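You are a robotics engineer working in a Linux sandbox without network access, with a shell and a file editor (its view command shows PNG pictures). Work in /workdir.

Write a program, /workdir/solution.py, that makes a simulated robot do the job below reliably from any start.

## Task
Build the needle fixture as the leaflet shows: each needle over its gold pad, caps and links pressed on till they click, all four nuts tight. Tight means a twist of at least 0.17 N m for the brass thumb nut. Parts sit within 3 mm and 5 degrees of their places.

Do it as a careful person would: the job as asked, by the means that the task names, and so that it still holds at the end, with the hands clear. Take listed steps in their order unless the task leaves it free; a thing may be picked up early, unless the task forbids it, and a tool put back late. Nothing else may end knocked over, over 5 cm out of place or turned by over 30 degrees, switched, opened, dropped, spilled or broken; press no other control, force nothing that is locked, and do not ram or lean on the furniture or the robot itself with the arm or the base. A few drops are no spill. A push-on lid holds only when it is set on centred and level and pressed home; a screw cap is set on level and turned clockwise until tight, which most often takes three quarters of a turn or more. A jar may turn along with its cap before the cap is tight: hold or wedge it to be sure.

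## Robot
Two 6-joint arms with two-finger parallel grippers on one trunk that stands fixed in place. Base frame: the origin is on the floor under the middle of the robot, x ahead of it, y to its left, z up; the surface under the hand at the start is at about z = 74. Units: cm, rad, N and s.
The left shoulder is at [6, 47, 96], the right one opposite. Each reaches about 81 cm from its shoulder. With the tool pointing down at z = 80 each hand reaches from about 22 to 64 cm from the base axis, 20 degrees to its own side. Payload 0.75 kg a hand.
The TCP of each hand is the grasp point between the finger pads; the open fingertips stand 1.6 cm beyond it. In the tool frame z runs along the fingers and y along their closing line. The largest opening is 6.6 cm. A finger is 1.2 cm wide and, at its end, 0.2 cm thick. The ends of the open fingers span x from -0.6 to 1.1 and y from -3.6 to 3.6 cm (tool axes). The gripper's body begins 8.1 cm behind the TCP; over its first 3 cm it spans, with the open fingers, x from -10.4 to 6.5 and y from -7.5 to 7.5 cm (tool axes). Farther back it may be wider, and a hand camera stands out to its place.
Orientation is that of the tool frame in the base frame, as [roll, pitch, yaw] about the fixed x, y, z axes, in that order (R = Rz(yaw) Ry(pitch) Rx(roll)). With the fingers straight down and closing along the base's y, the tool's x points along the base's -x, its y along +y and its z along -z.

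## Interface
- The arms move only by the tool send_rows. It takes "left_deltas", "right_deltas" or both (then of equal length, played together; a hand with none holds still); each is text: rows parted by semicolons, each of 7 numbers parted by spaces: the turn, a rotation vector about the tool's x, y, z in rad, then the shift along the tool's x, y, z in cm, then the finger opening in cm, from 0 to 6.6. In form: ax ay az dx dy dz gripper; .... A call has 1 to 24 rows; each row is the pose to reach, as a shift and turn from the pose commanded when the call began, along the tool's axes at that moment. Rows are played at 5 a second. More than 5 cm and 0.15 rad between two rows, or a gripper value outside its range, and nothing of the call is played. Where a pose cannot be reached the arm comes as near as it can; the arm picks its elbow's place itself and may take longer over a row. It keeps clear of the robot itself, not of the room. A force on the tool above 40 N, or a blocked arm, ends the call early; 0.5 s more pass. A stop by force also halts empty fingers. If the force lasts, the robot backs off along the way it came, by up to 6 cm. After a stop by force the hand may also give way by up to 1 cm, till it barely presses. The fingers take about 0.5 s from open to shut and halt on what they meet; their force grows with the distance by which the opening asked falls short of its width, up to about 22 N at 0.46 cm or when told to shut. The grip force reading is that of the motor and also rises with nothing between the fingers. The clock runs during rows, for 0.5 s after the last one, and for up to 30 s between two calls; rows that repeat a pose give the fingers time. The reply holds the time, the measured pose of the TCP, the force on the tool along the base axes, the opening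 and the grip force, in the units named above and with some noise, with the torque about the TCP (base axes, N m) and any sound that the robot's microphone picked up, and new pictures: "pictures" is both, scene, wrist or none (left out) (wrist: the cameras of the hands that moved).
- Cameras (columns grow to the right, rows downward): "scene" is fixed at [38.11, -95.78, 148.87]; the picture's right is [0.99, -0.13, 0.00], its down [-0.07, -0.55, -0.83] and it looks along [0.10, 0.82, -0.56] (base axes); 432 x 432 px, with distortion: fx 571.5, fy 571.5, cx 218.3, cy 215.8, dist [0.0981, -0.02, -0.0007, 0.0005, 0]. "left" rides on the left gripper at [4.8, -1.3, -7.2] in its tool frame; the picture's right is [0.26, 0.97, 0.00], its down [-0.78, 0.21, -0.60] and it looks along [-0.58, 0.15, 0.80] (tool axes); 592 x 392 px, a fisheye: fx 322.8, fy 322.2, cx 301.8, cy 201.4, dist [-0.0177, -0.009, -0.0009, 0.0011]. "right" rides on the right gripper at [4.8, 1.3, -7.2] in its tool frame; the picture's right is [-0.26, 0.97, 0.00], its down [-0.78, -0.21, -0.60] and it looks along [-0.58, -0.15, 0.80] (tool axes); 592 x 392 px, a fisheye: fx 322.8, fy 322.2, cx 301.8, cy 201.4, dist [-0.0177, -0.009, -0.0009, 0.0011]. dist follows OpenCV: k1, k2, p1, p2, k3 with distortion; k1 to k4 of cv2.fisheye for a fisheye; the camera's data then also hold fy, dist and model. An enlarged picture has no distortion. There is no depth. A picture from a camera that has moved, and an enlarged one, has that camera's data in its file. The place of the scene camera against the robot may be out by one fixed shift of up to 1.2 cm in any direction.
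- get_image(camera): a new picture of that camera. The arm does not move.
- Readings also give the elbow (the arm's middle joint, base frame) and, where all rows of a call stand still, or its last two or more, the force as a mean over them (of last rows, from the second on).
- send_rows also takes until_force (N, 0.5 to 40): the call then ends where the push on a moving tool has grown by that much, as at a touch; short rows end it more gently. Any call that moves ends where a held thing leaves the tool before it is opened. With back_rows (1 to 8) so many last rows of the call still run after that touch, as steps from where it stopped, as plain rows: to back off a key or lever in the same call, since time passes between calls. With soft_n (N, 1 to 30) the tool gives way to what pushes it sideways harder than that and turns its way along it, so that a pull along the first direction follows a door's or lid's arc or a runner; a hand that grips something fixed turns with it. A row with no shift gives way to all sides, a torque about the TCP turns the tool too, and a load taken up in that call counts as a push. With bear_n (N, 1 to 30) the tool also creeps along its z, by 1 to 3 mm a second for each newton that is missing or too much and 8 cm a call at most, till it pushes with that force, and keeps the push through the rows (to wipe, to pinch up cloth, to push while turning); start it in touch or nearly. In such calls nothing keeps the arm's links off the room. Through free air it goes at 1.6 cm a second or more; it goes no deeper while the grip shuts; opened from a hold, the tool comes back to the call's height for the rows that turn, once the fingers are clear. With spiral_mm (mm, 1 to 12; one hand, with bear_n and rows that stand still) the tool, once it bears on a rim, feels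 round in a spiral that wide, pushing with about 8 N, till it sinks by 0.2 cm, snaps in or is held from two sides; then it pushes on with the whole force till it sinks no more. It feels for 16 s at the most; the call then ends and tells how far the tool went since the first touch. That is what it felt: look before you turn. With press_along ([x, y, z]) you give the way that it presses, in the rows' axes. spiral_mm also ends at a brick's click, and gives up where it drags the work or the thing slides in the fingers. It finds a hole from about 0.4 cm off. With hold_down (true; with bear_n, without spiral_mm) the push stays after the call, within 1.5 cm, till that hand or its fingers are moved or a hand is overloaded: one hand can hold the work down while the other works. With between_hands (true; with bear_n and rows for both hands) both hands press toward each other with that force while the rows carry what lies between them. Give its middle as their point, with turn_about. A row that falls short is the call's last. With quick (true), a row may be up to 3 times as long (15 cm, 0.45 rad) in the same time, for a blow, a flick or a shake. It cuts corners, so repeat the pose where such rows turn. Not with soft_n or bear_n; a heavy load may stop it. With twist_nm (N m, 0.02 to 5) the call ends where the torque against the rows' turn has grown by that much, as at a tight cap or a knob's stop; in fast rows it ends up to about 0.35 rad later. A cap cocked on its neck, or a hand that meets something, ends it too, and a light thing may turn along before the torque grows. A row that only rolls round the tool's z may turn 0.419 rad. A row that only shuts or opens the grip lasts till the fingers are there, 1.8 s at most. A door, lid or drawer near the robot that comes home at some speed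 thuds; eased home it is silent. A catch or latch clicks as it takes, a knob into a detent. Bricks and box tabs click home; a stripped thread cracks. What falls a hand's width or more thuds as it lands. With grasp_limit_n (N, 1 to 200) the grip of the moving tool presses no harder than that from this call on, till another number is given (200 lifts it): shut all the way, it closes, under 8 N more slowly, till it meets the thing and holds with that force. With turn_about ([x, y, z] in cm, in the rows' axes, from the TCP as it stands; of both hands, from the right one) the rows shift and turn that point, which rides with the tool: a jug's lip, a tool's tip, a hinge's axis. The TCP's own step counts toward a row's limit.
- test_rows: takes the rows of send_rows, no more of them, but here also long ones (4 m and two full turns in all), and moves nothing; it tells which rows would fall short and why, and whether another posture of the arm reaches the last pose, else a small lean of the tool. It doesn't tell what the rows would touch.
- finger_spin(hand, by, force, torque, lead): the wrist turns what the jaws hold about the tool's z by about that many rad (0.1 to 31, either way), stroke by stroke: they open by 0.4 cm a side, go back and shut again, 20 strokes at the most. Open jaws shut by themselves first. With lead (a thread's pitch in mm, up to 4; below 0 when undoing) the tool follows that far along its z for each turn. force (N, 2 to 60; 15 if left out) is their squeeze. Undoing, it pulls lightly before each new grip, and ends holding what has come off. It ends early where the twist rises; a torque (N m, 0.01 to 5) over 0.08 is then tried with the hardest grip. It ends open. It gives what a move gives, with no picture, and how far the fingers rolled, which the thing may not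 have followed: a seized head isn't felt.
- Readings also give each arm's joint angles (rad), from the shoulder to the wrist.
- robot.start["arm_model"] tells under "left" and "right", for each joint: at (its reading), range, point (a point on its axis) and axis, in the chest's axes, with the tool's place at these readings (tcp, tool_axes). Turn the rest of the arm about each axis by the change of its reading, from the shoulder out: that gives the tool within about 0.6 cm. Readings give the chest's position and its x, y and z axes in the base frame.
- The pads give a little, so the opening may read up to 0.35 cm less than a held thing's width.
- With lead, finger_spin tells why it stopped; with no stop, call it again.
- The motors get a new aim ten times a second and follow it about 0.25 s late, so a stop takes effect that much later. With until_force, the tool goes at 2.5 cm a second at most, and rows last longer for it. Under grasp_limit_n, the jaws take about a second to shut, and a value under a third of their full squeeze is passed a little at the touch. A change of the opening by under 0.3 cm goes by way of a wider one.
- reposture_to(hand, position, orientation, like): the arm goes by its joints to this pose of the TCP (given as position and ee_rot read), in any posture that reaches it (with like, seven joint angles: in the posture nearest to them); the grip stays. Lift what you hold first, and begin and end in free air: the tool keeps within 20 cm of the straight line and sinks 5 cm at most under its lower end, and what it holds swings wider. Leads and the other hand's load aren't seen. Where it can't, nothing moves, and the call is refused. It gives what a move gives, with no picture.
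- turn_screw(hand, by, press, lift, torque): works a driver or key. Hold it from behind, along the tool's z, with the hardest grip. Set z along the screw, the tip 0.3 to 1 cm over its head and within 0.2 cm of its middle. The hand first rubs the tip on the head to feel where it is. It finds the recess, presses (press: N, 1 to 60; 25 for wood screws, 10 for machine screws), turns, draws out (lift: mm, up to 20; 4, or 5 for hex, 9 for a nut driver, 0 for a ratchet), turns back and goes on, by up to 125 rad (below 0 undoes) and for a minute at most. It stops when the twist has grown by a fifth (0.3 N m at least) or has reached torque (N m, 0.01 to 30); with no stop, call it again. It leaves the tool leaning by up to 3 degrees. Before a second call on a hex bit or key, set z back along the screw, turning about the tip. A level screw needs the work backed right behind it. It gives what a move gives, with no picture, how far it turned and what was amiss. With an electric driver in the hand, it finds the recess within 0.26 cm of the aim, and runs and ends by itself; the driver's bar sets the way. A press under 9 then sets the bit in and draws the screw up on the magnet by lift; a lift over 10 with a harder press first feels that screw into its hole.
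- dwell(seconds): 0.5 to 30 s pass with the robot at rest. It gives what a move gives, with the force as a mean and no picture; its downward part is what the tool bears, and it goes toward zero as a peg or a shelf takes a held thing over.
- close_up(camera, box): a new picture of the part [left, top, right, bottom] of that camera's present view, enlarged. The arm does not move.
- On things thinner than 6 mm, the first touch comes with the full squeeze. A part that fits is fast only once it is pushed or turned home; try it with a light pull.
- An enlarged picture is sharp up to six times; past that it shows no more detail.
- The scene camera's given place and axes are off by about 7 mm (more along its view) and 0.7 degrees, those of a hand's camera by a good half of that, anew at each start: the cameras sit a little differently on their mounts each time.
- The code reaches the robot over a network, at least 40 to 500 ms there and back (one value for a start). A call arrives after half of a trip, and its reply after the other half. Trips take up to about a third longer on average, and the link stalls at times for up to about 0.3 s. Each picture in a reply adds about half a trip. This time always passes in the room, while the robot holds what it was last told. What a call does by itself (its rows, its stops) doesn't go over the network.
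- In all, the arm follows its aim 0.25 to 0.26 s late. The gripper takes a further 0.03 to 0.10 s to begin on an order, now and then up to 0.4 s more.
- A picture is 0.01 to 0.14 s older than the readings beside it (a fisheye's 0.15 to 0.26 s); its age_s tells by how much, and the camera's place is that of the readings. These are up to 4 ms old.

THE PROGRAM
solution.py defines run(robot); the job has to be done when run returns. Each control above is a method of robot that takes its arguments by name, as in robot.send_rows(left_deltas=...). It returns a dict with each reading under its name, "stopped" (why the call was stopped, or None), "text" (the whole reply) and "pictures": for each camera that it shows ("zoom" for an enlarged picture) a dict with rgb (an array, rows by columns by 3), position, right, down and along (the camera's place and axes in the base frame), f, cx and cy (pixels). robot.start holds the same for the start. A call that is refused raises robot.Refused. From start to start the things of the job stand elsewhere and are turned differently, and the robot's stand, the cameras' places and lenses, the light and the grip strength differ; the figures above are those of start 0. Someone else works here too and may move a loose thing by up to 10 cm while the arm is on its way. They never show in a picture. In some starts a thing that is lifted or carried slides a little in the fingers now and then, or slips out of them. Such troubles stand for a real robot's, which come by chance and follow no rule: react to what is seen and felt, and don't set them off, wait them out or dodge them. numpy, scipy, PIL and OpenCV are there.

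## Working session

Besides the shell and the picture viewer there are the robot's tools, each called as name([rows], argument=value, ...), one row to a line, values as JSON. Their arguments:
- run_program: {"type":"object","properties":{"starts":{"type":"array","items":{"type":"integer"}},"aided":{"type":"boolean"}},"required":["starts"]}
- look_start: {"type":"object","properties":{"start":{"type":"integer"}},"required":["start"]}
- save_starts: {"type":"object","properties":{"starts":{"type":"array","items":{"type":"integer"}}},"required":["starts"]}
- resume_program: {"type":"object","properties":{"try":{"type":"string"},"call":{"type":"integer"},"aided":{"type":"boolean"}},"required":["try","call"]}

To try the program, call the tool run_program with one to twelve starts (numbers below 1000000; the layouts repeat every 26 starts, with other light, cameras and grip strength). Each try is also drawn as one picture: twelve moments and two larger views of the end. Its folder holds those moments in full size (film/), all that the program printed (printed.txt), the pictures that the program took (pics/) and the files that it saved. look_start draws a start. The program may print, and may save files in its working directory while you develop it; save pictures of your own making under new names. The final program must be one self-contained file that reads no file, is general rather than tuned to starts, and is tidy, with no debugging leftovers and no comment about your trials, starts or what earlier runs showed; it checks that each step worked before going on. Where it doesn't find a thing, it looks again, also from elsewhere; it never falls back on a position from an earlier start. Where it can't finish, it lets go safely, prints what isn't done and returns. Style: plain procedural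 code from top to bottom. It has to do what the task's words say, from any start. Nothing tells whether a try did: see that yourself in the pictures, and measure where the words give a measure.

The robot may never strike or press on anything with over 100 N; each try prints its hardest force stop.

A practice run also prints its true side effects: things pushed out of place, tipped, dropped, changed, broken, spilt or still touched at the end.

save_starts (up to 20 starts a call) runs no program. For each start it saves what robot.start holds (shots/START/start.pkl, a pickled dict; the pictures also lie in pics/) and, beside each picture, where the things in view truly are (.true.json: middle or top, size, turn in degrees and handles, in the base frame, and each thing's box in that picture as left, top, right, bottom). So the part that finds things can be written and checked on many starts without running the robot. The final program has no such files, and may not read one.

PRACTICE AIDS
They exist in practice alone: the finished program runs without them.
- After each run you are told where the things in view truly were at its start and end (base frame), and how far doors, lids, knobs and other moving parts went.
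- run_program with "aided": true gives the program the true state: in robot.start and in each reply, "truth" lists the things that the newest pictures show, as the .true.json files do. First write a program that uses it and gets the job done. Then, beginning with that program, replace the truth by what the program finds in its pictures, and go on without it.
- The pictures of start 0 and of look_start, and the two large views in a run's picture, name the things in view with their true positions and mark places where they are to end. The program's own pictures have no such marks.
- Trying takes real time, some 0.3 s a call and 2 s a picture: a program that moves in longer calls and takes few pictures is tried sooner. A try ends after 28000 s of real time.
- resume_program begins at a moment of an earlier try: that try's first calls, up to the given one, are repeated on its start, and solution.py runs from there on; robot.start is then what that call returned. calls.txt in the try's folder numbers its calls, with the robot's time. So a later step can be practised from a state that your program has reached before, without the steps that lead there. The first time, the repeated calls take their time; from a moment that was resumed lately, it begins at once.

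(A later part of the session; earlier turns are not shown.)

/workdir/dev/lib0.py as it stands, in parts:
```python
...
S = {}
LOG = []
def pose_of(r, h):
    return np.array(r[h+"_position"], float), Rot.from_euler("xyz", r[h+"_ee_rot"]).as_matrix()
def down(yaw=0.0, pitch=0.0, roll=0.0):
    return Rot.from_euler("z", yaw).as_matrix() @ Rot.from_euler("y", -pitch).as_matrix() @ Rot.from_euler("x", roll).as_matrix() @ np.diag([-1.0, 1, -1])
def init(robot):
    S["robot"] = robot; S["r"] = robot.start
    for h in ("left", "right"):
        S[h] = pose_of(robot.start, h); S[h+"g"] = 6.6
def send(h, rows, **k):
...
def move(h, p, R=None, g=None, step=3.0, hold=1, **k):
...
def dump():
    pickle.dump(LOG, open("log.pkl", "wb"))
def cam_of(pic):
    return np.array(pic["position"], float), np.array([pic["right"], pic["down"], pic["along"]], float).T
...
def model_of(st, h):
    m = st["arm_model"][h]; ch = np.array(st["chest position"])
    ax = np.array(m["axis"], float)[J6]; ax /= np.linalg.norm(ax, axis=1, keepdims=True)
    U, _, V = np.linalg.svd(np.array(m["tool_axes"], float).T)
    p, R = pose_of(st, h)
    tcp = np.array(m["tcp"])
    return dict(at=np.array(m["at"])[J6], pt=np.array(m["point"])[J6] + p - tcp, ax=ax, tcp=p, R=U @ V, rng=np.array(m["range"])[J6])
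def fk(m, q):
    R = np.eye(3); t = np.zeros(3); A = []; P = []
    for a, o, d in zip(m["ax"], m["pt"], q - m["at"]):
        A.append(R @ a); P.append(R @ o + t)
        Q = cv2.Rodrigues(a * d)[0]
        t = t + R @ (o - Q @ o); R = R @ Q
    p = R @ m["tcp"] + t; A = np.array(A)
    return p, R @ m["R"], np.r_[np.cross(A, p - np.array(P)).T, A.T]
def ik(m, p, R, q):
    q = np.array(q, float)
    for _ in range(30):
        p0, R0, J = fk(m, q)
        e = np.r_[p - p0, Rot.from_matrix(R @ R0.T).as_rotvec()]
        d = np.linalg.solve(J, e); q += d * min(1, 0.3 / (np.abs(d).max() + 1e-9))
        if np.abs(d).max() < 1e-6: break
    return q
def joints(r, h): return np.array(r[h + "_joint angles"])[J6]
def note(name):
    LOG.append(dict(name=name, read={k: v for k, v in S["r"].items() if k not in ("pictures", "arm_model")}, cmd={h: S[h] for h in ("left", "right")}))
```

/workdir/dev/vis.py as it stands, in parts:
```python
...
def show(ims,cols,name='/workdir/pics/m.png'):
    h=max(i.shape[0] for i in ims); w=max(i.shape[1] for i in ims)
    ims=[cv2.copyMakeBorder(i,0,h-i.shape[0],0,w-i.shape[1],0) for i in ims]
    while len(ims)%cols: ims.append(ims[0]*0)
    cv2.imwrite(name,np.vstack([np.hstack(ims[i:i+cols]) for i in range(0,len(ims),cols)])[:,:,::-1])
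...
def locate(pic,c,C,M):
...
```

```bash
cd /workdir/dev; cat > a4.py <<'EOF'
from vis import *
from lib0 import *
import sys
M,_=pickle.load(open('ba2.pkl','rb')); M=M/1.0014
L=pickle.load(open('/workdir/runs/007_start17/log.pkl','rb'))
st=L[0]['start']; h='right'; m=model_of(st,h)
X=[];Y=[]
for e in L[1:]:
    r=e['read']; p,R=pose_of(r,h); q=ik(m,p,R,joints(r,h)); qc=ik(m,*e['cmd'][h],q)
    J=fk(m,q)[2]; tau=J.T@np.r_[np.array(r[h+'_contact_force'])/100,r[h+'_moment']]
    if e['name'][0] in 'jd':
        X.append(qc-q);Y.append(tau)
        j=int(e['name'][1])
        if e['name'][0]=='j' and e['name'][3:] in('0','1','2','3','5','7','8','9','12') : print(e['name'],'lag',np.round((qc-q)*1000,1),'tau',np.round(tau,2))
X=np.array(X);Y=np.array(Y)
for j in range(6):
    k=np.polyfit(X[:,j],Y[:,j],1); print(j,k,np.std(Y[:,j]-np.polyval(k,X[:,j])))
EOF
python3 a4.py
```

```text
j0_0 lag [-1.1  5.2  4.5  5.5 -8.3 -0.2] tau [ 0.19 -0.8   0.12  0.02  0.6  -0.01]
j0_1 lag [-2.7  4.2  5.8  4.3 -6.8 -0.4] tau [ 0.2  -0.61  0.14  0.03  0.54 -0.  ]
j0_2 lag [-2.1  3.8  6.2  4.3 -6.7 -0.8] tau [-0.14 -0.56  0.18 -0.06  0.55 -0.03]
j0_3 lag [-1.6  4.2  4.7  4.4 -3.4  0.7] tau [-0.16 -1.46 -1.   -0.1   0.02  0.01]
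j0_5 lag [-5.7  3.6  3.4  5.5 -2.1 -5.8] tau [0.1  0.27 1.64 0.13 1.05 0.  ]
j0_7 lag [-1.2  1.7  4.3  4.3 -2.7 -1.1] tau [ 0.41 -0.23  0.74  0.09  0.78  0.01]
j0_8 lag [ 3.3  1.3  4.   4.3 -2.1 -3.6] tau [-0.23 -0.75 -0.3  -0.18  0.12 -0.05]
j0_9 lag [ 1.6  2.2  2.5  5.5  0.3 -3.7] tau [-0.14 -0.68 -1.25 -0.15 -0.55 -0.06]
j0_12 lag [ 4.   1.  -0.3  4.3  2.6 -0.9] tau [-0.13 -0.19 -0.58 -0.1  -0.41 -0.  ]
j1_0 lag [ 3.3 10.6 -0.2  3.9  1.  -3.2] tau [ 0.15 -1.42 -0.79 -0.06  0.08 -0.05]
j1_1 lag [ 3.5 -0.2 -1.4  3.7  0.7 -2.9] tau [-0.19  0.1   0.97 -0.14  0.6  -0.04]
j1_2 lag [ 2.5 -9.8 -0.   1.9 -3.5 -3.3] tau [0.3  1.14 1.89 0.03 0.87 0.02]
j1_3 lag [  2.9 -18.8   0.7   1.9  -5.2  -2.9] tau [-0.29  2.06  1.31 -0.18 -0.02  0.  ]
j1_5 lag [  3.  -22.7   2.5   1.3  -6.   -2.8] tau [ 0.23  1.01 -1.47 -0.04 -1.5  -0.07]
j1_7 lag [  2.7 -22.4   1.9   1.6  -2.8  -3.2] tau [-0.14  1.53 -0.8  -0.   -1.27  0.03]
j1_8 lag [  2.7 -10.2   1.1   1.   -1.5  -3. ] tau [0.09 1.26 1.04 0.13 0.13 0.03]
j1_9 lag [ 2.4 -0.4  2.2  1.6 -5.1 -3.5] tau [-0.06  0.48  1.02 -0.03  0.51  0.05]
j1_12 lag [ 2.5 11.6 -1.6  0.3  0.6  4. ] tau [ 0.35  0.11  0.99  0.12  0.62 -0.01]
j2_0 lag [ 2.2  6.  15.   1.8 -5.7  3.5] tau [-0.39 -1.19 -0.63 -0.04 -0.08  0.02]
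j2_1 lag [ 2.2  4.6  3.5  2.4 -5.6  3.3] tau [ 0.23 -0.43 -0.1   0.03  0.29 -0.02]
j2_2 lag [ 1.8  5.4 -4.6  2.4 -1.1  2.9] tau [-0.13  0.08  0.7   0.04  0.67  0.02]
j2_3 lag [ 1.6  4.  -5.6  2.6 -2.8  0.5] tau [0.07 1.44 2.63 0.15 1.43 0.02]
j2_5 lag [ 1.7  2.4 -1.8  2.6 -7.   0.4] tau [-0.04  1.02  2.63  0.04  1.62 -0.01]
j2_7 lag [ 1.7  4.  -6.2  1.7 -0.8  2.3] tau [-0.12  0.69  2.52  0.02  1.76  0.02]
j2_8 lag [ 1.8  2.9 -1.4  1.7  5.3  2.4] tau [ 0.37 -1.28 -1.78  0.1  -0.73  0.01]
j2_9 lag [1.4 2.3 3.5 1.2 3.1 0.8] tau [ 0.11 -0.77 -1.16 -0.04 -0.63 -0.04]
j2_12 lag [ 1.3  3.6  1.3  0.9 -0.7 -0.6] tau [-0.23 -1.16 -1.73 -0.19 -0.72 -0.02]
j3_0 lag [ 1.9  2.7  0.2  1.7 -3.1  2.2] tau [ 0.04  0.12  1.02 -0.15  0.83 -0.06]
j3_1 lag [ 0.8  1.2  3.1  4.  -5.  -6.2] tau [-0.21 -0.32  0.07  0.05  0.16  0.04]
j3_2 lag [  1.4   0.9   4.9  -1.4 -10.2   0.2] tau [-0.48 -0.27  0.36 -0.08  0.54  0.04]
j3_3 lag [ 1.7  2.4  2.4  0.6 -5.1 -2.5] tau [-0.11 -0.28  0.12  0.04  0.29  0.02]
j3_5 lag [ 1.1  1.2  2.8  1.4 -4.9 -1. ] tau [ 0.06 -0.72 -1.12  0.1  -0.45  0.01]
j3_7 lag [ 0.7  0.4  2.6 -2.  -3.6 -2. ] tau [-0.02 -0.87 -0.93  0.07 -0.25  0.03]
j3_8 lag [-0.9  1.3 -0.4  5.3  0.1 -2.8] tau [ 0.2  -0.46 -1.26 -0.02 -0.68 -0.  ]
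j3_9 lag [-0.8  0.7  0.9  9.4 -1.6 -4.6] tau [-0.13 -0.57 -1.02 -0.19 -0.4  -0.03]
j3_12 lag [-0.1 -0.4  6.6  4.3 -6.6 -2. ] tau [ 0.03  1.08  2.92 -0.02  1.79  0.02]
j4_0 lag [-0.4 -0.6  5.7  2.6 -0.   0.7] tau [ 0.07 -0.68 -0.98  0.04 -0.62  0.03]
j4_1 lag [-0.3  0.3  3.9  2.2 -6.5 -0.5] tau [ 0.32 -0.67 -1.24  0.2  -0.54 -0.01]
j4_2 lag [-0.2  0.1  0.7  2.5 -2.5 -0.9] tau [ 0.03 -0.98 -1.76 -0.05 -0.81  0.  ]
j4_3 lag [-0.5 -0.8 -0.7  2.5 -1.7 -1.3] tau [-0.02 -0.31 -1.55 -0.08 -1.   -0.01]
j4_5 lag [-0.   0.3 -3.4  1.7 -6.4  1.1] tau [-0.08  0.08  0.86 -0.11  0.71 -0.02]
j4_7 lag [ 0.2 -0.3 -3.2 -0.1 -6.8  1.9] tau [ 0.34  0.1   0.18  0.11  0.26 -0.01]
j4_8 lag [ 0.2  0.2 -2.6  0.8 -3.3  2.3] tau [0.01 1.42 2.54 0.05 1.24 0.  ]
j4_9 lag [-0.4 -0.8 -0.6  3.4  4.2 -1.5] tau [-0.15 -0.22 -0.64  0.03 -0.57  0.02]
j4_12 lag [-0.7  0.1 -2.3  3.3  9.8 -0.2] tau [ 0.36 -0.56 -1.52  0.   -1.06 -0.04]
j5_0 lag [ 0.1  1.1 -7.2  2.9  3.9  0.6] tau [-0.03  0.97  1.53 -0.03  0.63 -0.01]
j5_1 lag [-0.6 -0.5 -4.1  1.4 -2.8  0.4] tau [ 0.16  0.36  0.48 -0.01  0.35 -0.02]
j5_2 lag [-0.3  0.5 -5.4  4.3  4.4 -7.3] tau [0.1  0.1  0.45 0.18 0.26 0.05]
j5_3 lag [-0.6 -0.6 -3.2  4.7  0.5 -6.7] tau [-0.39  0.63  1.55 -0.16  0.8   0.04]
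j5_5 lag [-0.5 -0.5 -4.1  2.6  1.7 -0.9] tau [-0.18  1.06  2.12 -0.07  1.08  0.02]
j5_7 lag [ 0.9 -2.2 -0.   0.5 -0.4  1.4] tau [0.6  0.73 1.68 0.19 0.84 0.  ]
j5_8 lag [ 0.3 -1.6 -0.   1.7 -2.8  1.4] tau [0.07 0.99 1.62 0.02 0.69 0.  ]
j5_9 lag [ 0.8 -1.8  0.8  3.1 -3.  -1.6] tau [ 0.39 -0.66 -0.61  0.05 -0.06 -0.04]
j5_12 lag [ 0.2 -2.7  2.3  1.4 -4.1  1.3] tau [ 0.04  0.71  1.41 -0.01  0.65 -0.03]
0 [-19.39   0.04] 0.23947761881530039
1 [-60.993   0.014] 0.6546046224481686
2 [-100.433    0.375] 1.2358813489709908
3 [-16.647   0.038] 0.10014372041716388
4 [-66.046   0.055] 0.7621692575377162
5 [-0.403 -0.002] 0.029436917060646706
```

```bash
cd /workdir/dev; cat > a5.py <<'EOF'
from vis import *
from lib0 import *
M,_=pickle.load(open('ba2.pkl','rb')); M=M/1.0014
L=pickle.load(open('/workdir/runs/007_start17/log.pkl','rb'))
st=L[0]['start']; h='right'; m=model_of(st,h)
D={e['name']:e for e in L}
p0,R0=pose_of(st,h); c0,C0=cam_of(st['pictures'][h]); cm=R0.T@(c0-p0); Cm=R0.T@C0
B=np.array([50.5,-16.5,75.1])
for j in range(6):
  for k in (0,5,7,12):
    a=D['j%d_%d'%(j,k)]; b=D['d%d_%d'%(j,k)]; w=D['w%d_%d'%(j,k)]
    pa,Ra=pose_of(a['read'],h); pb,Rb=pose_of(b['read'],h)
    c,C=cam_of(w['pic']); r=locate(w['pic'],c-B+[-.4,.7,-.1],C,M)
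    pr=c-C@Cm.T@cm
    pt=r[0]+B-r[1]@Cm.T@cm
    print(j,k,'err',np.round(pa-a['cmd'][h][0],2),'dwell',np.round(pb-pa,2),'pic',np.round(pr-pb,2),'true-read',np.round(pt-pr,3),np.round(np.degrees(Rot.from_matrix(r[1]@C.T).as_rotvec()),2),len(r[2]),'%.2f'%r[4].std())
EOF
python3 a5.py
```

```text
0 0 err [ 0.03 -0.03  0.39] dwell [ 0.04 -0.02 -0.02] pic [0.   0.02 0.02] true-read [-0.235  0.621  1.001] [-1.78 -0.85  1.7 ] 109 0.09
0 5 err [-0.03  0.2   0.28] dwell [ 0.01 -0.01  0.  ] pic [-0.  0.  0.] true-read [-0.208  0.643  0.992] [-1.81 -0.8   1.69] 100 0.13
0 7 err [0.08 0.02 0.21] dwell [ 0.01  0.01 -0.02] pic [-0.03  0.01  0.04] true-read [-0.165  0.648  0.973] [-1.84 -0.75  1.7 ] 93 0.10
0 12 err [ 0.2  -0.21  0.04] dwell [-0.02  0.   -0.01] pic [-0.02 -0.02  0.02] true-read [-0.193  0.66   0.989] [-1.81 -0.78  1.72] 98 0.07
1 0 err [ 0.24 -0.13  0.52] dwell [-0.02 -0.01 -0.04] pic [0.   0.01 0.  ] true-read [-0.183  0.65   0.991] [-1.79 -0.77  1.78] 86 0.09
1 5 err [-0.1  -0.28 -1.07] dwell [0.   0.01 0.05] pic [-0.01  0.03  0.04] true-read [-0.168  0.647  0.971] [-1.8  -0.78  1.75] 92 0.13
1 7 err [-0.02 -0.22 -1.08] dwell [0.01 0.01 0.05] pic [-0.    0.02  0.01] true-read [-0.234  0.615  0.996] [-1.83 -0.8   1.65] 101 0.06
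1 12 err [ 0.12 -0.08  0.54] dwell [-0.01 -0.01 -0.03] pic [ 0.   -0.01  0.  ] true-read [-0.213  0.652  1.018] [-1.82 -0.84  1.69] 100 0.07
2 0 err [0.41 0.1  0.71] dwell [-0.04 -0.03 -0.08] pic [-0.03  0.01  0.03] true-read [-0.159  0.652  0.988] [-1.8  -0.76  1.76] 90 0.16
2 5 err [-0.07 -0.21  0.07] dwell [0.02 0.02 0.01] pic [-0.01  0.    0.04] true-read [-0.203  0.653  0.973] [-1.81 -0.8   1.71] 97 0.07
2 7 err [-0.07 -0.19  0.02] dwell [0.01 0.01 0.  ] pic [-0.    0.    0.01] true-read [-0.244  0.635  0.987] [-1.88 -0.82  1.63] 103 0.08
2 12 err [ 0.09 -0.04  0.22] dwell [-0.01  0.   -0.02] pic [-0.01  0.01  0.02] true-read [-0.198  0.642  0.983] [-1.82 -0.79  1.7 ] 98 0.07
3 0 err [ 0.05 -0.12  0.14] dwell [0.   0.01 0.  ] pic [-0.02  0.02  0.05] true-read [-0.157  0.566  0.971] [-1.78 -0.82  1.73] 105 0.12
3 5 err [ 0.04 -0.07  0.14] dwell [-0.01  0.   -0.02] pic [0.   0.02 0.04] true-read [-0.208  0.623  0.985] [-1.83 -0.83  1.71] 98 0.08
3 7 err [0.   0.   0.09] dwell [ 0.    0.   -0.01] pic [-0.03  0.06  0.03] true-read [-0.243  0.681  0.964] [-1.83 -0.77  1.67] 98 0.18
3 12 err [ 0.09 -0.03  0.17] dwell [0.01 0.01 0.  ] pic [-0.04  0.02  0.03] true-read [-0.181  0.638  0.99 ] [-1.82 -0.8   1.69] 99 0.16
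4 0 err [0.15 0.07 0.13] dwell [-0.02 -0.01 -0.01] pic [-0.02 -0.01  0.04] true-read [-0.123  0.672  0.964] [-1.77 -0.78  1.71] 91 0.12
4 5 err [-0.17 -0.15 -0.08] dwell [0.01 0.01 0.01] pic [0.01 0.01 0.05] true-read [-0.201  0.651  0.97 ] [-1.81 -0.79  1.71] 95 0.07
4 7 err [-0.19 -0.14 -0.12] dwell [0.02 0.01 0.01] pic [-0.   -0.01  0.02] true-read [-0.29   0.639  0.99 ] [-1.86 -0.82  1.7 ] 97 0.09
4 12 err [ 0.12  0.05 -0.06] dwell [-0.02 -0.02 -0.02] pic [0.   0.01 0.03] true-read [-0.22   0.633  0.963] [-1.79 -0.8   1.7 ] 98 0.08
5 0 err [-0.07 -0.12 -0.15] dwell [0.   0.   0.02] pic [-0.01  0.01 -0.01] true-read [-0.143  0.663  0.989] [-1.8  -0.78  1.72] 99 0.08
5 5 err [-0.06 -0.07 -0.14] dwell [ 0.   -0.01  0.01] pic [-0.03  0.02  0.05] true-read [-0.196  0.619  0.966] [-1.79 -0.81  1.71] 96 0.07
5 7 err [ 0.01 -0.06 -0.11] dwell [-0.02 -0.01  0.02] pic [-0.03  0.01  0.02] true-read [-0.254  0.61   0.999] [-1.82 -0.79  1.7 ] 98 0.11
5 12 err [-0.01 -0.05 -0.07] dwell [0.   0.   0.01] pic [-0.05  0.03  0.04] true-read [-0.19   0.616  0.975] [-1.79 -0.82  1.72] 97 0.08
```

```bash
cd /workdir; cat > dev/e6.py <<'EOF'
def run(robot):
    init(robot); h="right"
    LOG.append(dict(name="start",start=robot.start))
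    move(h,[44,-24,83],down(0,0),hold=3); note("go")
    for i in range(8):
        S["r"]=robot.dwell(seconds=0.5); note("dwell")
    for i in range(8):
        move(h,S[h][0],hold=0); note("still")
    for ax in (0,1,2):
        for sg in (1,-1):
            for i in range(12 if ax<2 else 22):
                d=np.zeros(3); d[ax]=sg*(0.05 if ax<2 else 0.1)
                move(h,S[h][0]+d,hold=0); note("step")
    for i in range(6):
        move(h,S[h][0],hold=5); note("still5")
    dump()
EOF
cat dev/lib0.py dev/e6.py > solution.py
```

```text
(no output)
```

run_program(starts=[17,12])

```text
start 17: the program ran to its end; ended at 120 s after 115 calls; force stops 0; side effects: none; picture: runs/008_start17/film.png
truly, at the start (base frame, cm): fixture base middle [50.5, -16.5, 76.5], turned -90.0 degrees; board nest middle [32.7, -38.2, 74.6], turned -142.0 degrees; red test board middle [32.3, -25.2, 74.8], turned -95.0 degrees; steel pillar middle [61.2, -11.1, 75.2], turned 3.0 degrees; red needle arm middle [55.0, 7.8, 74.5], turned -85.0 degrees; steel pillar middle [46.8, -40.7, 75.2], turned -167.0 degrees; yellow needle arm middle [37.9, -11.1, 74.5], turned -78.0 degrees; steel pillar middle [28.8, -10.2, 75.2], turned -93.0 degrees; green needle arm middle [55.8, 0.6, 75.9], turned -1.0 degrees; steel pillar middle [55.3, -29.6, 75.2], turned -99.0 degrees; black needle arm middle [48.8, -0.7, 75.1], turned 172.0 degrees; white retaining cap middle [47.3, -33.4, 74.8], turned -19.0 degrees; white retaining cap middle [33.5, -5.6, 74.8], turned -83.0 degrees; brass thumb nut middle [30.1, -14.7, 75.0], turned -169.0 degrees; brass thumb nut middle [36.2, -16.1, 75.0], turned 134.0 degrees; brass thumb nut middle [55.2, -38.5, 75.0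], turned 80.0 degrees
truly, at the end (base frame, cm): fixture base middle [50.5, -16.5, 76.5], turned -90.0 degrees; board nest middle [32.7, -38.2, 74.6], turned -142.0 degrees; red test board middle [32.3, -25.2, 74.8], turned -95.0 degrees; steel pillar middle [61.2, -11.1, 75.2], turned 3.0 degrees; red needle arm middle [55.0, 7.8, 74.5], turned -85.0 degrees; steel pillar middle [46.8, -40.7, 75.2], turned -167.0 degrees; yellow needle arm middle [37.9, -11.1, 74.5], turned -78.0 degrees; steel pillar middle [28.8, -10.2, 75.2], turned -93.0 degrees; green needle arm middle [55.8, 0.6, 75.9], turned -1.0 degrees; steel pillar middle [55.3, -29.6, 75.2], turned -99.0 degrees; black needle arm middle [48.8, -0.7, 75.1], turned 172.0 degrees; white retaining cap middle [47.3, -33.4, 74.8], turned -19.0 degrees; white retaining cap middle [33.5, -5.6, 74.8], turned -83.0 degrees; brass thumb nut middle [30.1, -14.7, 75.0], turned -169.0 degrees; brass thumb nut middle [36.2, -16.1, 75.0], turned 134.0 degrees; brass thumb nut middle [55.2, -38.5, 75.0], turned 80.0 degrees

start 12: the program ran to its end; ended at 103 s after 115 calls; force stops 0; side effects: none; picture: runs/008_start12/film.png
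truly, at the start (base frame, cm): fixture base middle [55.5, -11.5, 76.5], turned -90.0 degrees; board nest middle [42.7, -8.4, 74.6], turned -83.0 degrees; red test board middle [37.2, -22.8, 74.8], turned -9.0 degrees; steel pillar middle [40.0, -34.7, 75.2], turned 140.0 degrees; red needle arm middle [61.6, 6.3, 74.7], turned 92.0 degrees; steel pillar middle [45.2, -19.7, 75.2], turned -163.0 degrees; yellow needle arm middle [33.5, -10.0, 74.5], turned -53.0 degrees; steel pillar middle [64.5, -30.3, 75.2], turned -123.0 degrees; green needle arm middle [62.7, 14.2, 74.5], turned -70.0 degrees; steel pillar middle [44.0, -37.1, 75.2], turned 14.0 degrees; black needle arm middle [52.2, 6.3, 75.9], turned 0.0 degrees; white retaining cap middle [33.6, -31.3, 74.8], turned -25.0 degrees; white retaining cap middle [35.0, -16.1, 74.8], turned -90.0 degrees; brass thumb nut middle [54.0, -32.9, 75.0], turned 17.0 degrees; brass thumb nut middle [51.9, -27.2, 75.0], turned 18.0 degrees; brass thumb nut middle [45.1, -25.9, 75.0], turned 145.0 degrees
truly, at the end (base frame, cm): fixture base middle [55.5, -11.5, 76.5], turned -90.0 degrees; board nest middle [42.7, -8.4, 74.6], turned -83.0 degrees; red test board middle [37.2, -22.8, 74.8], turned -9.0 degrees; steel pillar middle [40.0, -34.7, 75.2], turned 140.0 degrees; red needle arm middle [61.6, 6.3, 74.7], turned 92.0 degrees; steel pillar middle [40.7, -17.5, 75.2], turned -167.0 degrees; yellow needle arm middle [33.5, -10.0, 74.5], turned -53.0 degrees; steel pillar middle [64.5, -30.3, 75.2], turned -123.0 degrees; green needle arm middle [62.7, 14.2, 74.5], turned -70.0 degrees; steel pillar middle [44.0, -37.1, 75.2], turned 14.0 degrees; black needle arm middle [52.2, 6.3, 75.9], turned 0.0 degrees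; white retaining cap middle [33.6, -31.3, 74.8], turned -25.0 degrees; white retaining cap middle [35.0, -16.1, 74.8], turned -90.0 degrees; brass thumb nut middle [54.0, -32.9, 75.0], turned 17.0 degrees; brass thumb nut middle [51.9, -27.2, 75.0], turned 18.0 degrees; brass thumb nut middle [45.1, -25.9, 75.0], turned 145.0 degrees
```

```bash
cd /workdir/dev; python3 -c "import matplotlib; print(matplotlib.__version__)"; ls ../runs; cat >> vis.py <<'EOF'
def plot(series,w=800,h=200,title=''):
    im=np.full((h,w,3),255,np.uint8); cols=[(255,0,0),(0,150,0),(0,0,255),(200,150,0),(200,0,200),(0,170,170),(0,0,0)]
    lo=min(np.nanmin(s) for s in series); hi=max(np.nanmax(s) for s in series)+1e-9
    Y=lambda v:(h-10-(v-lo)/(hi-lo)*(h-25))
    if lo<0<hi: cv2.line(im,(0,int(Y(0))),(w,int(Y(0))),(200,200,200),1)
    for s,c in zip(series,cols):
        pts=np.c_[np.linspace(5,w-5,len(s)),Y(np.array(s))].astype(np.int32)
        cv2.polylines(im,[pts],False,c,1,cv2.LINE_AA)
    cv2.putText(im,'%s  [%.3g, %.3g]'%(title,lo,hi),(5,12),0,0.45,(0,0,0)); cv2.rectangle(im,(0,0),(w-1,h-1),(0,0,0))
    return im
EOF
cat > a6.py <<'EOF'
from vis import *
from lib0 import *
import glob
cols=[]
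for d in sorted(glob.glob('/workdir/runs/*'))[-2:]:
    L=pickle.load(open(d+'/log.pkl','rb'))
    st=L[0]['start']; h='right'; m=model_of(st,h)
    Q=[];QC=[];P=[];PC=[];F=[]
    for e in L[1:]:
        r=e['read']; p,R=pose_of(r,h); q=ik(m,p,R,joints(r,h)); qc=ik(m,*e['cmd'][h],q)
        Q.append(q);QC.append(qc);P.append(p);PC.append(e['cmd'][h][0]);F.append(r[h+'_contact_force'])
    Q,QC,P,PC,F=map(np.array,(Q,QC,P,PC,F))
    ims=[plot([PC[:,k]-PC[0,k],P[:,k]-PC[0,k]],h=130,title='xyz'[k]) for k in range(3)]
    ims+=[plot([(QC[:,k]-QC[0,k])*1e3,(Q[:,k]-QC[0,k])*1e3],h=110,title='q%d'%k) for k in range(5)]
    ims+=[plot(list(F.T),h=110,title='F')]
    cols.append(np.vstack(ims))
show(cols,2)
EOF
python3 a6.py
```

```text
002_start0
003_start0
004_start0
005_start0
006_start17
007_start17
008_start12
008_start17Traceback (most recent call last):
  File "<string>", line 1, in <module>
    import matplotlib; print(matplotlib.__version__)
    ^^^^^^^^^^^^^^^^^
ModuleNotFoundError: No module named 'matplotlib'
```

View /workdir/pics/m.png

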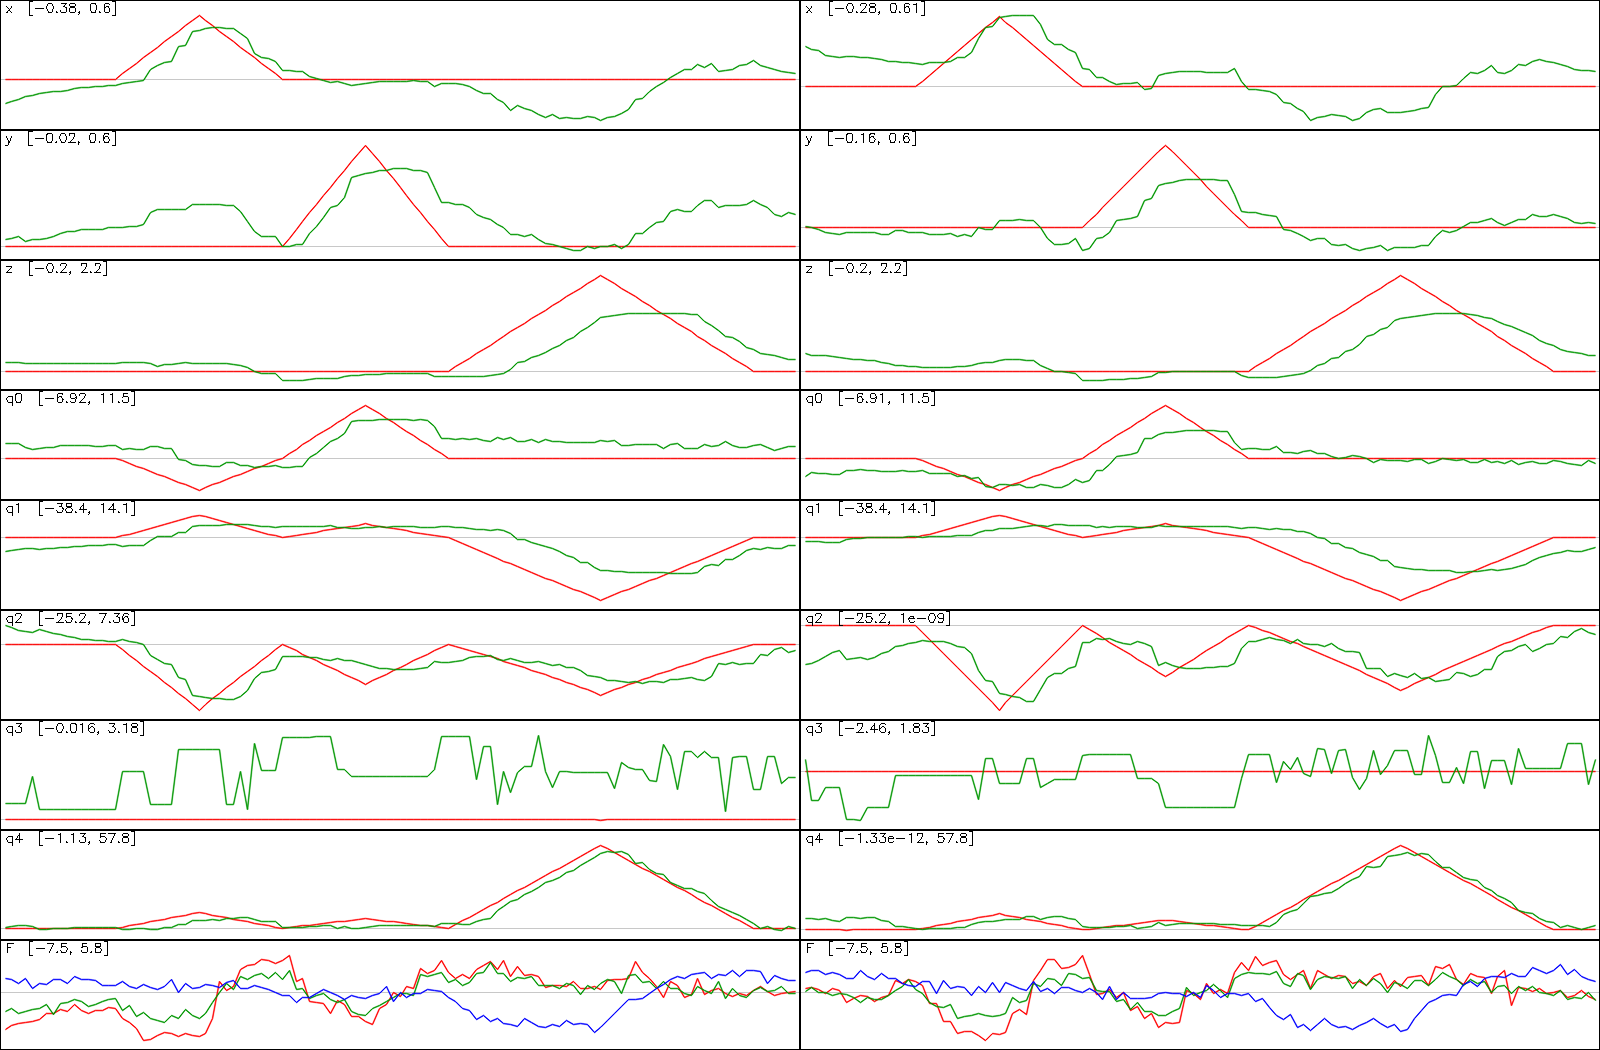

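```bash
cd /workdir; cat >> dev/lib0.py <<'EOF'
def qread(m, h):
    r = S["r"]; q = joints(r, h); p, R = pose_of(r, h)
    p0, R0, J = fk(m, q)
    A = np.r_[J[:3] / 0.01, J[3:] / 0.0005, np.eye(6) / 0.001]
    b = np.r_[(p - p0) / 0.01, Rot.from_matrix(R @ R0.T).as_rotvec() / 0.0005, np.zeros(6)]
    return q + np.linalg.lstsq(A, b, rcond=None)[0]
def play(m, h, qs, g=None, **k):
    p0, R0 = S[h]; rows = []
    for q in qs:
        p, R, _ = fk(m, q)
        rows.append(list(Rot.from_matrix(R0.T @ R).as_rotvec()) + list(R0.T @ (p - p0)) + [S[h+"g"] if g is None else g])
    return send(h, rows, **k)
EOF
cat > dev/e7.py <<'EOF'
def run(robot):
    init(robot); h="right"
    LOG.append(dict(name="start",start=robot.start))
    m=model_of(robot.start,h); rng=np.random.default_rng(1)
    bias=np.array([0,-5,0,0,0,0])*1e-3
    for P in ([44,-24,83],[32,-38,83]):
        move(h,P,down(0,0),hold=3); qt=qread(m,h)
        for i in range(70):
            q=qread(m,h); n=1+i%2*2
            A=rng.uniform(0,1,6)*[14,32,22,16,16,16]*1e-3*np.sign(qt-q+rng.normal(0,0.005,6))
            play(m,h,[q+bias+A]*n+[q+bias+A*0.2])
            LOG.append(dict(name="p",n=n,A=A,dq=qread(m,h)-q,P=P))
    dump()
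EOF
cat dev/lib0.py dev/e7.py > solution.py
```

```text
(no output)
```

run_program(starts=[17,12,3])

```text
start 17: the program ran to its end; ended at 197 s after 142 calls; force stops 0; side effects: none; picture: runs/009_start17/film.png
truly, at the start (base frame, cm): fixture base middle [50.5, -16.5, 76.5], turned -90.0 degrees; board nest middle [32.7, -38.2, 74.6], turned -142.0 degrees; red test board middle [32.3, -25.2, 74.8], turned -95.0 degrees; steel pillar middle [61.2, -11.1, 75.2], turned 3.0 degrees; red needle arm middle [55.0, 7.8, 74.5], turned -85.0 degrees; steel pillar middle [46.8, -40.7, 75.2], turned -167.0 degrees; yellow needle arm middle [37.9, -11.1, 74.5], turned -78.0 degrees; steel pillar middle [28.8, -10.2, 75.2], turned -93.0 degrees; green needle arm middle [55.8, 0.6, 75.9], turned -1.0 degrees; steel pillar middle [55.3, -29.6, 75.2], turned -99.0 degrees; black needle arm middle [48.8, -0.7, 75.1], turned 172.0 degrees; white retaining cap middle [47.3, -33.4, 74.8], turned -19.0 degrees; white retaining cap middle [33.5, -5.6, 74.8], turned -83.0 degrees; brass thumb nut middle [30.1, -14.7, 75.0], turned -169.0 degrees; brass thumb nut middle [36.2, -16.1, 75.0], turned 134.0 degrees; brass thumb nut middle [55.2, -38.5, 75.0], turned 80.0 degrees
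truly, at the end (base frame, cm): fixture base middle [50.5, -16.5, 76.5], turned -90.0 degrees; board nest middle [32.7, -38.2, 74.6], turned -142.0 degrees; red test board middle [32.3, -25.2, 74.8], turned -95.0 degrees; steel pillar middle [61.2, -11.1, 75.2], turned 3.0 degrees; red needle arm middle [55.0, 7.8, 74.5], turned -85.0 degrees; steel pillar middle [46.8, -40.7, 75.2], turned -167.0 degrees; yellow needle arm middle [37.9, -11.1, 74.5], turned -78.0 degrees; steel pillar middle [28.8, -10.2, 75.2], turned -93.0 degrees; green needle arm middle [55.8, 0.6, 75.9], turned -1.0 degrees; steel pillar middle [55.3, -29.6, 75.2], turned -99.0 degrees; black needle arm middle [48.8, -0.7, 75.1], turned 172.0 degrees; white retaining cap middle [47.3, -33.4, 74.8], turned -19.0 degrees; white retaining cap middle [33.5, -5.6, 74.8], turned -83.0 degrees; brass thumb nut middle [30.1, -14.7, 75.0], turned -169.0 degrees; brass thumb nut middle [36.2, -16.1, 75.0], turned 134.0 degrees; brass thumb nut middle [55.2, -38.5, 75.0], turned 80.0 degrees

start 12: the program ran to its end; ended at 175 s after 142 calls; force stops 0; side effects: none; picture: runs/009_start12/film.png
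truly, at the start (base frame, cm): fixture base middle [55.5, -11.5, 76.5], turned -90.0 degrees; board nest middle [42.7, -8.4, 74.6], turned -83.0 degrees; red test board middle [37.2, -22.8, 74.8], turned -9.0 degrees; steel pillar middle [40.0, -34.7, 75.2], turned 140.0 degrees; red needle arm middle [61.6, 6.3, 74.7], turned 92.0 degrees; steel pillar middle [45.2, -19.7, 75.2], turned -163.0 degrees; yellow needle arm middle [33.5, -10.0, 74.5], turned -53.0 degrees; steel pillar middle [64.5, -30.3, 75.2], turned -123.0 degrees; green needle arm middle [62.7, 14.2, 74.5], turned -70.0 degrees; steel pillar middle [44.0, -37.1, 75.2], turned 14.0 degrees; black needle arm middle [52.2, 6.3, 75.9], turned 0.0 degrees; white retaining cap middle [33.6, -31.3, 74.8], turned -25.0 degrees; white retaining cap middle [35.0, -16.1, 74.8], turned -90.0 degrees; brass thumb nut middle [54.0, -32.9, 75.0], turned 17.0 degrees; brass thumb nut middle [51.9, -27.2, 75.0], turned 18.0 degrees; brass thumb nut middle [45.1, -25.9, 75.0], turned 145.0 degrees
truly, at the end (base frame, cm): fixture base middle [55.5, -11.5, 76.5], turned -90.0 degrees; board nest middle [42.7, -8.4, 74.6], turned -83.0 degrees; red test board middle [37.2, -22.8, 74.8], turned -9.0 degrees; steel pillar middle [40.0, -34.7, 75.2], turned 140.0 degrees; red needle arm middle [61.6, 6.3, 74.7], turned 92.0 degrees; steel pillar middle [45.2, -19.7, 75.2], turned -163.0 degrees; yellow needle arm middle [33.5, -10.0, 74.5], turned -53.0 degrees; steel pillar middle [64.5, -30.3, 75.2], turned -123.0 degrees; green needle arm middle [62.7, 14.2, 74.5], turned -70.0 degrees; steel pillar middle [44.0, -37.1, 75.2], turned 14.0 degrees; black needle arm middle [52.2, 6.3, 75.9], turned 0.0 degrees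; white retaining cap middle [33.6, -31.3, 74.8], turned -25.0 degrees; white retaining cap middle [35.0, -16.1, 74.8], turned -90.0 degrees; brass thumb nut middle [54.0, -32.9, 75.0], turned 17.0 degrees; brass thumb nut middle [51.9, -27.2, 75.0], turned 18.0 degrees; brass thumb nut middle [45.1, -25.9, 75.0], turned 145.0 degrees

start 3: the program ran to its end; ended at 226 s after 142 calls; force stops 0; side effects: none; picture: runs/009_start3/film.png
truly, at the start (base frame, cm): fixture base middle [55.5, -6.5, 76.5], turned -90.0 degrees; board nest middle [41.1, -0.6, 74.6], turned -90.0 degrees; red test board middle [41.9, -14.0, 74.8], turned -88.0 degrees; steel pillar middle [58.6, -20.7, 75.2], turned 168.0 degrees; red needle arm middle [59.2, 11.4, 75.9], turned 2.0 degrees; steel pillar middle [50.8, -33.3, 75.2], turned -39.0 degrees; yellow needle arm middle [30.8, 1.3, 74.5], turned -179.0 degrees; steel pillar middle [40.5, -21.5, 75.2], turned 65.0 degrees; green needle arm middle [47.4, 11.5, 75.6], turned -166.0 degrees; steel pillar middle [55.9, -24.6, 75.2], turned 159.0 degrees; black needle arm middle [39.2, 4.6, 74.9], turned 74.0 degrees; white retaining cap middle [33.7, -6.0, 74.8], turned 12.0 degrees; white retaining cap middle [35.4, -19.0, 74.8], turned -54.0 degrees; brass thumb nut middle [36.1, -29.4, 75.0], turned 51.0 degrees; brass thumb nut middle [48.8, -20.2, 75.0], turned 102.0 degrees; brass thumb nut middle [44.0, -28.8, 75.0], turned -155.0 degrees
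truly, at the end (base frame, cm): fixture base middle [55.5, -6.5, 76.5], turned -90.0 degrees; board nest middle [41.1, -0.6, 74.6], turned -90.0 degrees; red test board middle [41.9, -14.0, 74.8], turned -88.0 degrees; steel pillar middle [58.6, -20.7, 75.2], turned 168.0 degrees; red needle arm middle [59.2, 11.4, 75.9], turned 2.0 degrees; steel pillar middle [50.8, -33.3, 75.2], turned -39.0 degrees; yellow needle arm middle [30.8, 1.3, 74.5], turned -179.0 degrees; steel pillar middle [40.5, -21.5, 75.2], turned 65.0 degrees; green needle arm middle [47.4, 11.5, 75.6], turned -166.0 degrees; steel pillar middle [55.9, -24.6, 75.2], turned 159.0 degrees; black needle arm middle [39.2, 4.6, 74.9], turned 74.0 degrees; white retaining cap middle [33.7, -6.0, 74.8], turned 12.0 degrees; white retaining cap middle [35.4, -19.0, 74.8], turned -54.0 degrees; brass thumb nut middle [36.1, -29.4, 75.0], turned 51.0 degrees; brass thumb nut middle [48.8, -20.2, 75.0], turned 102.0 degrees; brass thumb nut middle [44.0, -28.8, 75.0], turned -155.0 degrees
```

```bash
cd /workdir/dev; cat >> vis.py <<'EOF'
def scatter(sets,w=300,h=300,title='',lim=None):
    im=np.full((h,w,3),255,np.uint8); cols=[(255,0,0),(0,150,0),(0,0,255),(200,150,0),(200,0,200),(0,170,170),(0,0,0)]
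    a=np.concatenate(sets); lx,ly=lim if lim else abs(a).max(0)*1.05
    for v in np.arange(-100,101,5):
        cv2.line(im,(int(w/2+v/lx*w/2),0),(int(w/2+v/lx*w/2),h),(225,)*3 if v else (150,)*3); cv2.line(im,(0,int(h/2-v/ly*h/2)),(w,int(h/2-v/ly*h/2)),(225,)*3 if v else (150,)*3)
    for s,c in zip(sets,cols):
        for x,y in s: cv2.circle(im,(int(w/2+x/lx*w/2),int(h/2-y/ly*h/2)),2,c,-1)
    cv2.putText(im,'%s %.1f %.1f'%(title,lx,ly),(5,12),0,0.45,(0,0,0)); cv2.rectangle(im,(0,0),(w-1,h-1),(0,0,0))
    return im
EOF
cat > a7.py <<'EOF'
from vis import *
import glob
ims=[]
for d in sorted(glob.glob('/workdir/runs/009*')):
    L=pickle.load(open(d+'/log.pkl','rb'))[1:]
    for j in range(6):
        ims.append(scatter([np.array([(e['A'][j]*1e3,e['dq'][j]*1e3) for e in L if e['n']==n and e['P'][0]==x]) for n,x in ((1,44),(3,44),(1,32),(3,32))],270,270,'q%d'%j,([15,33,23,17,17,17][j],18)))
show(ims,6)
EOF
python3 a7.py
```

```text
(no output)
```

View /workdir/pics/m.png

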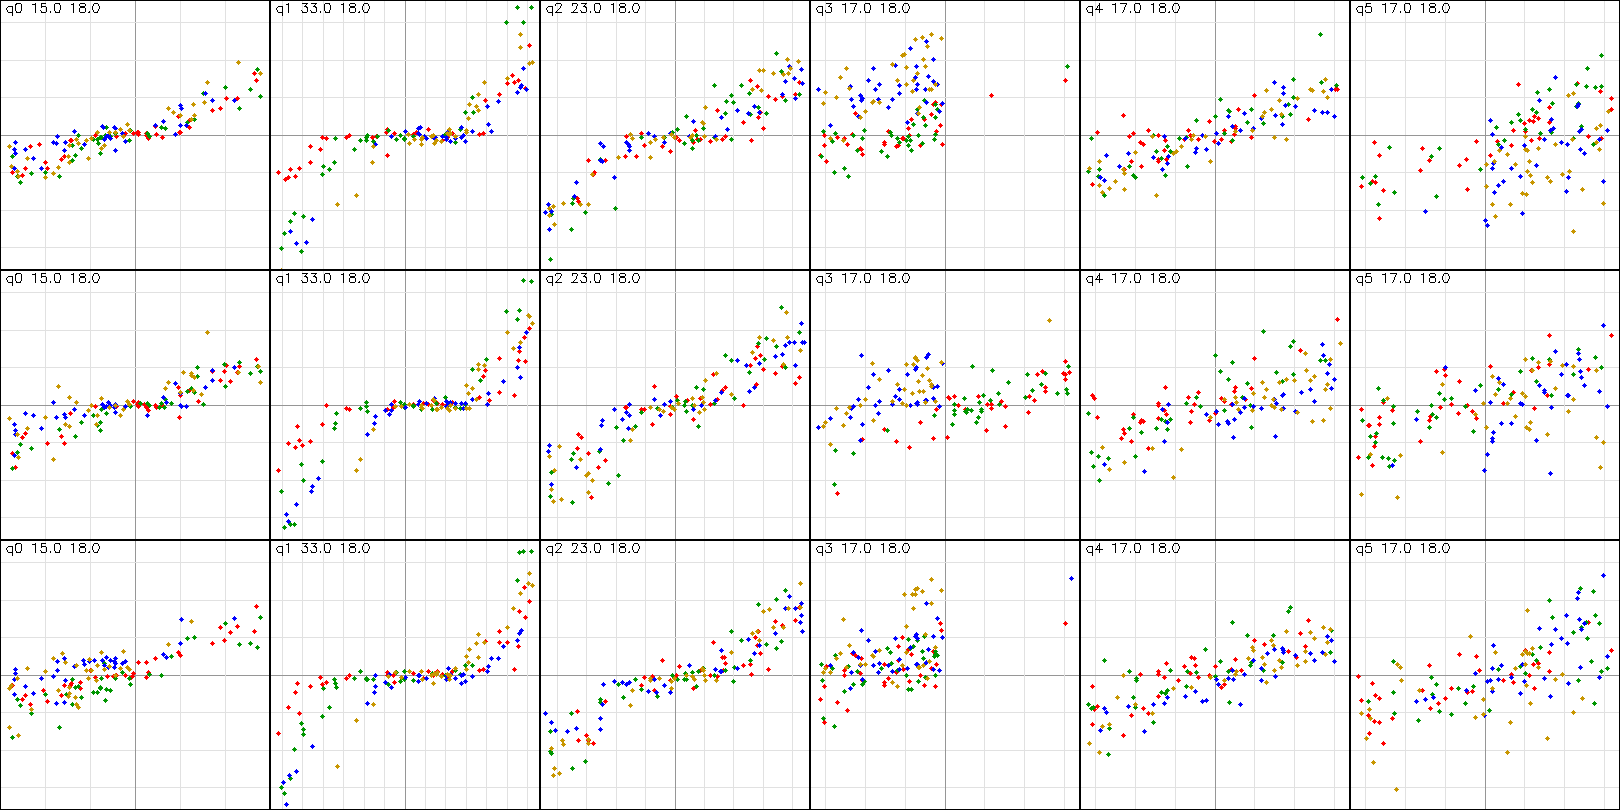

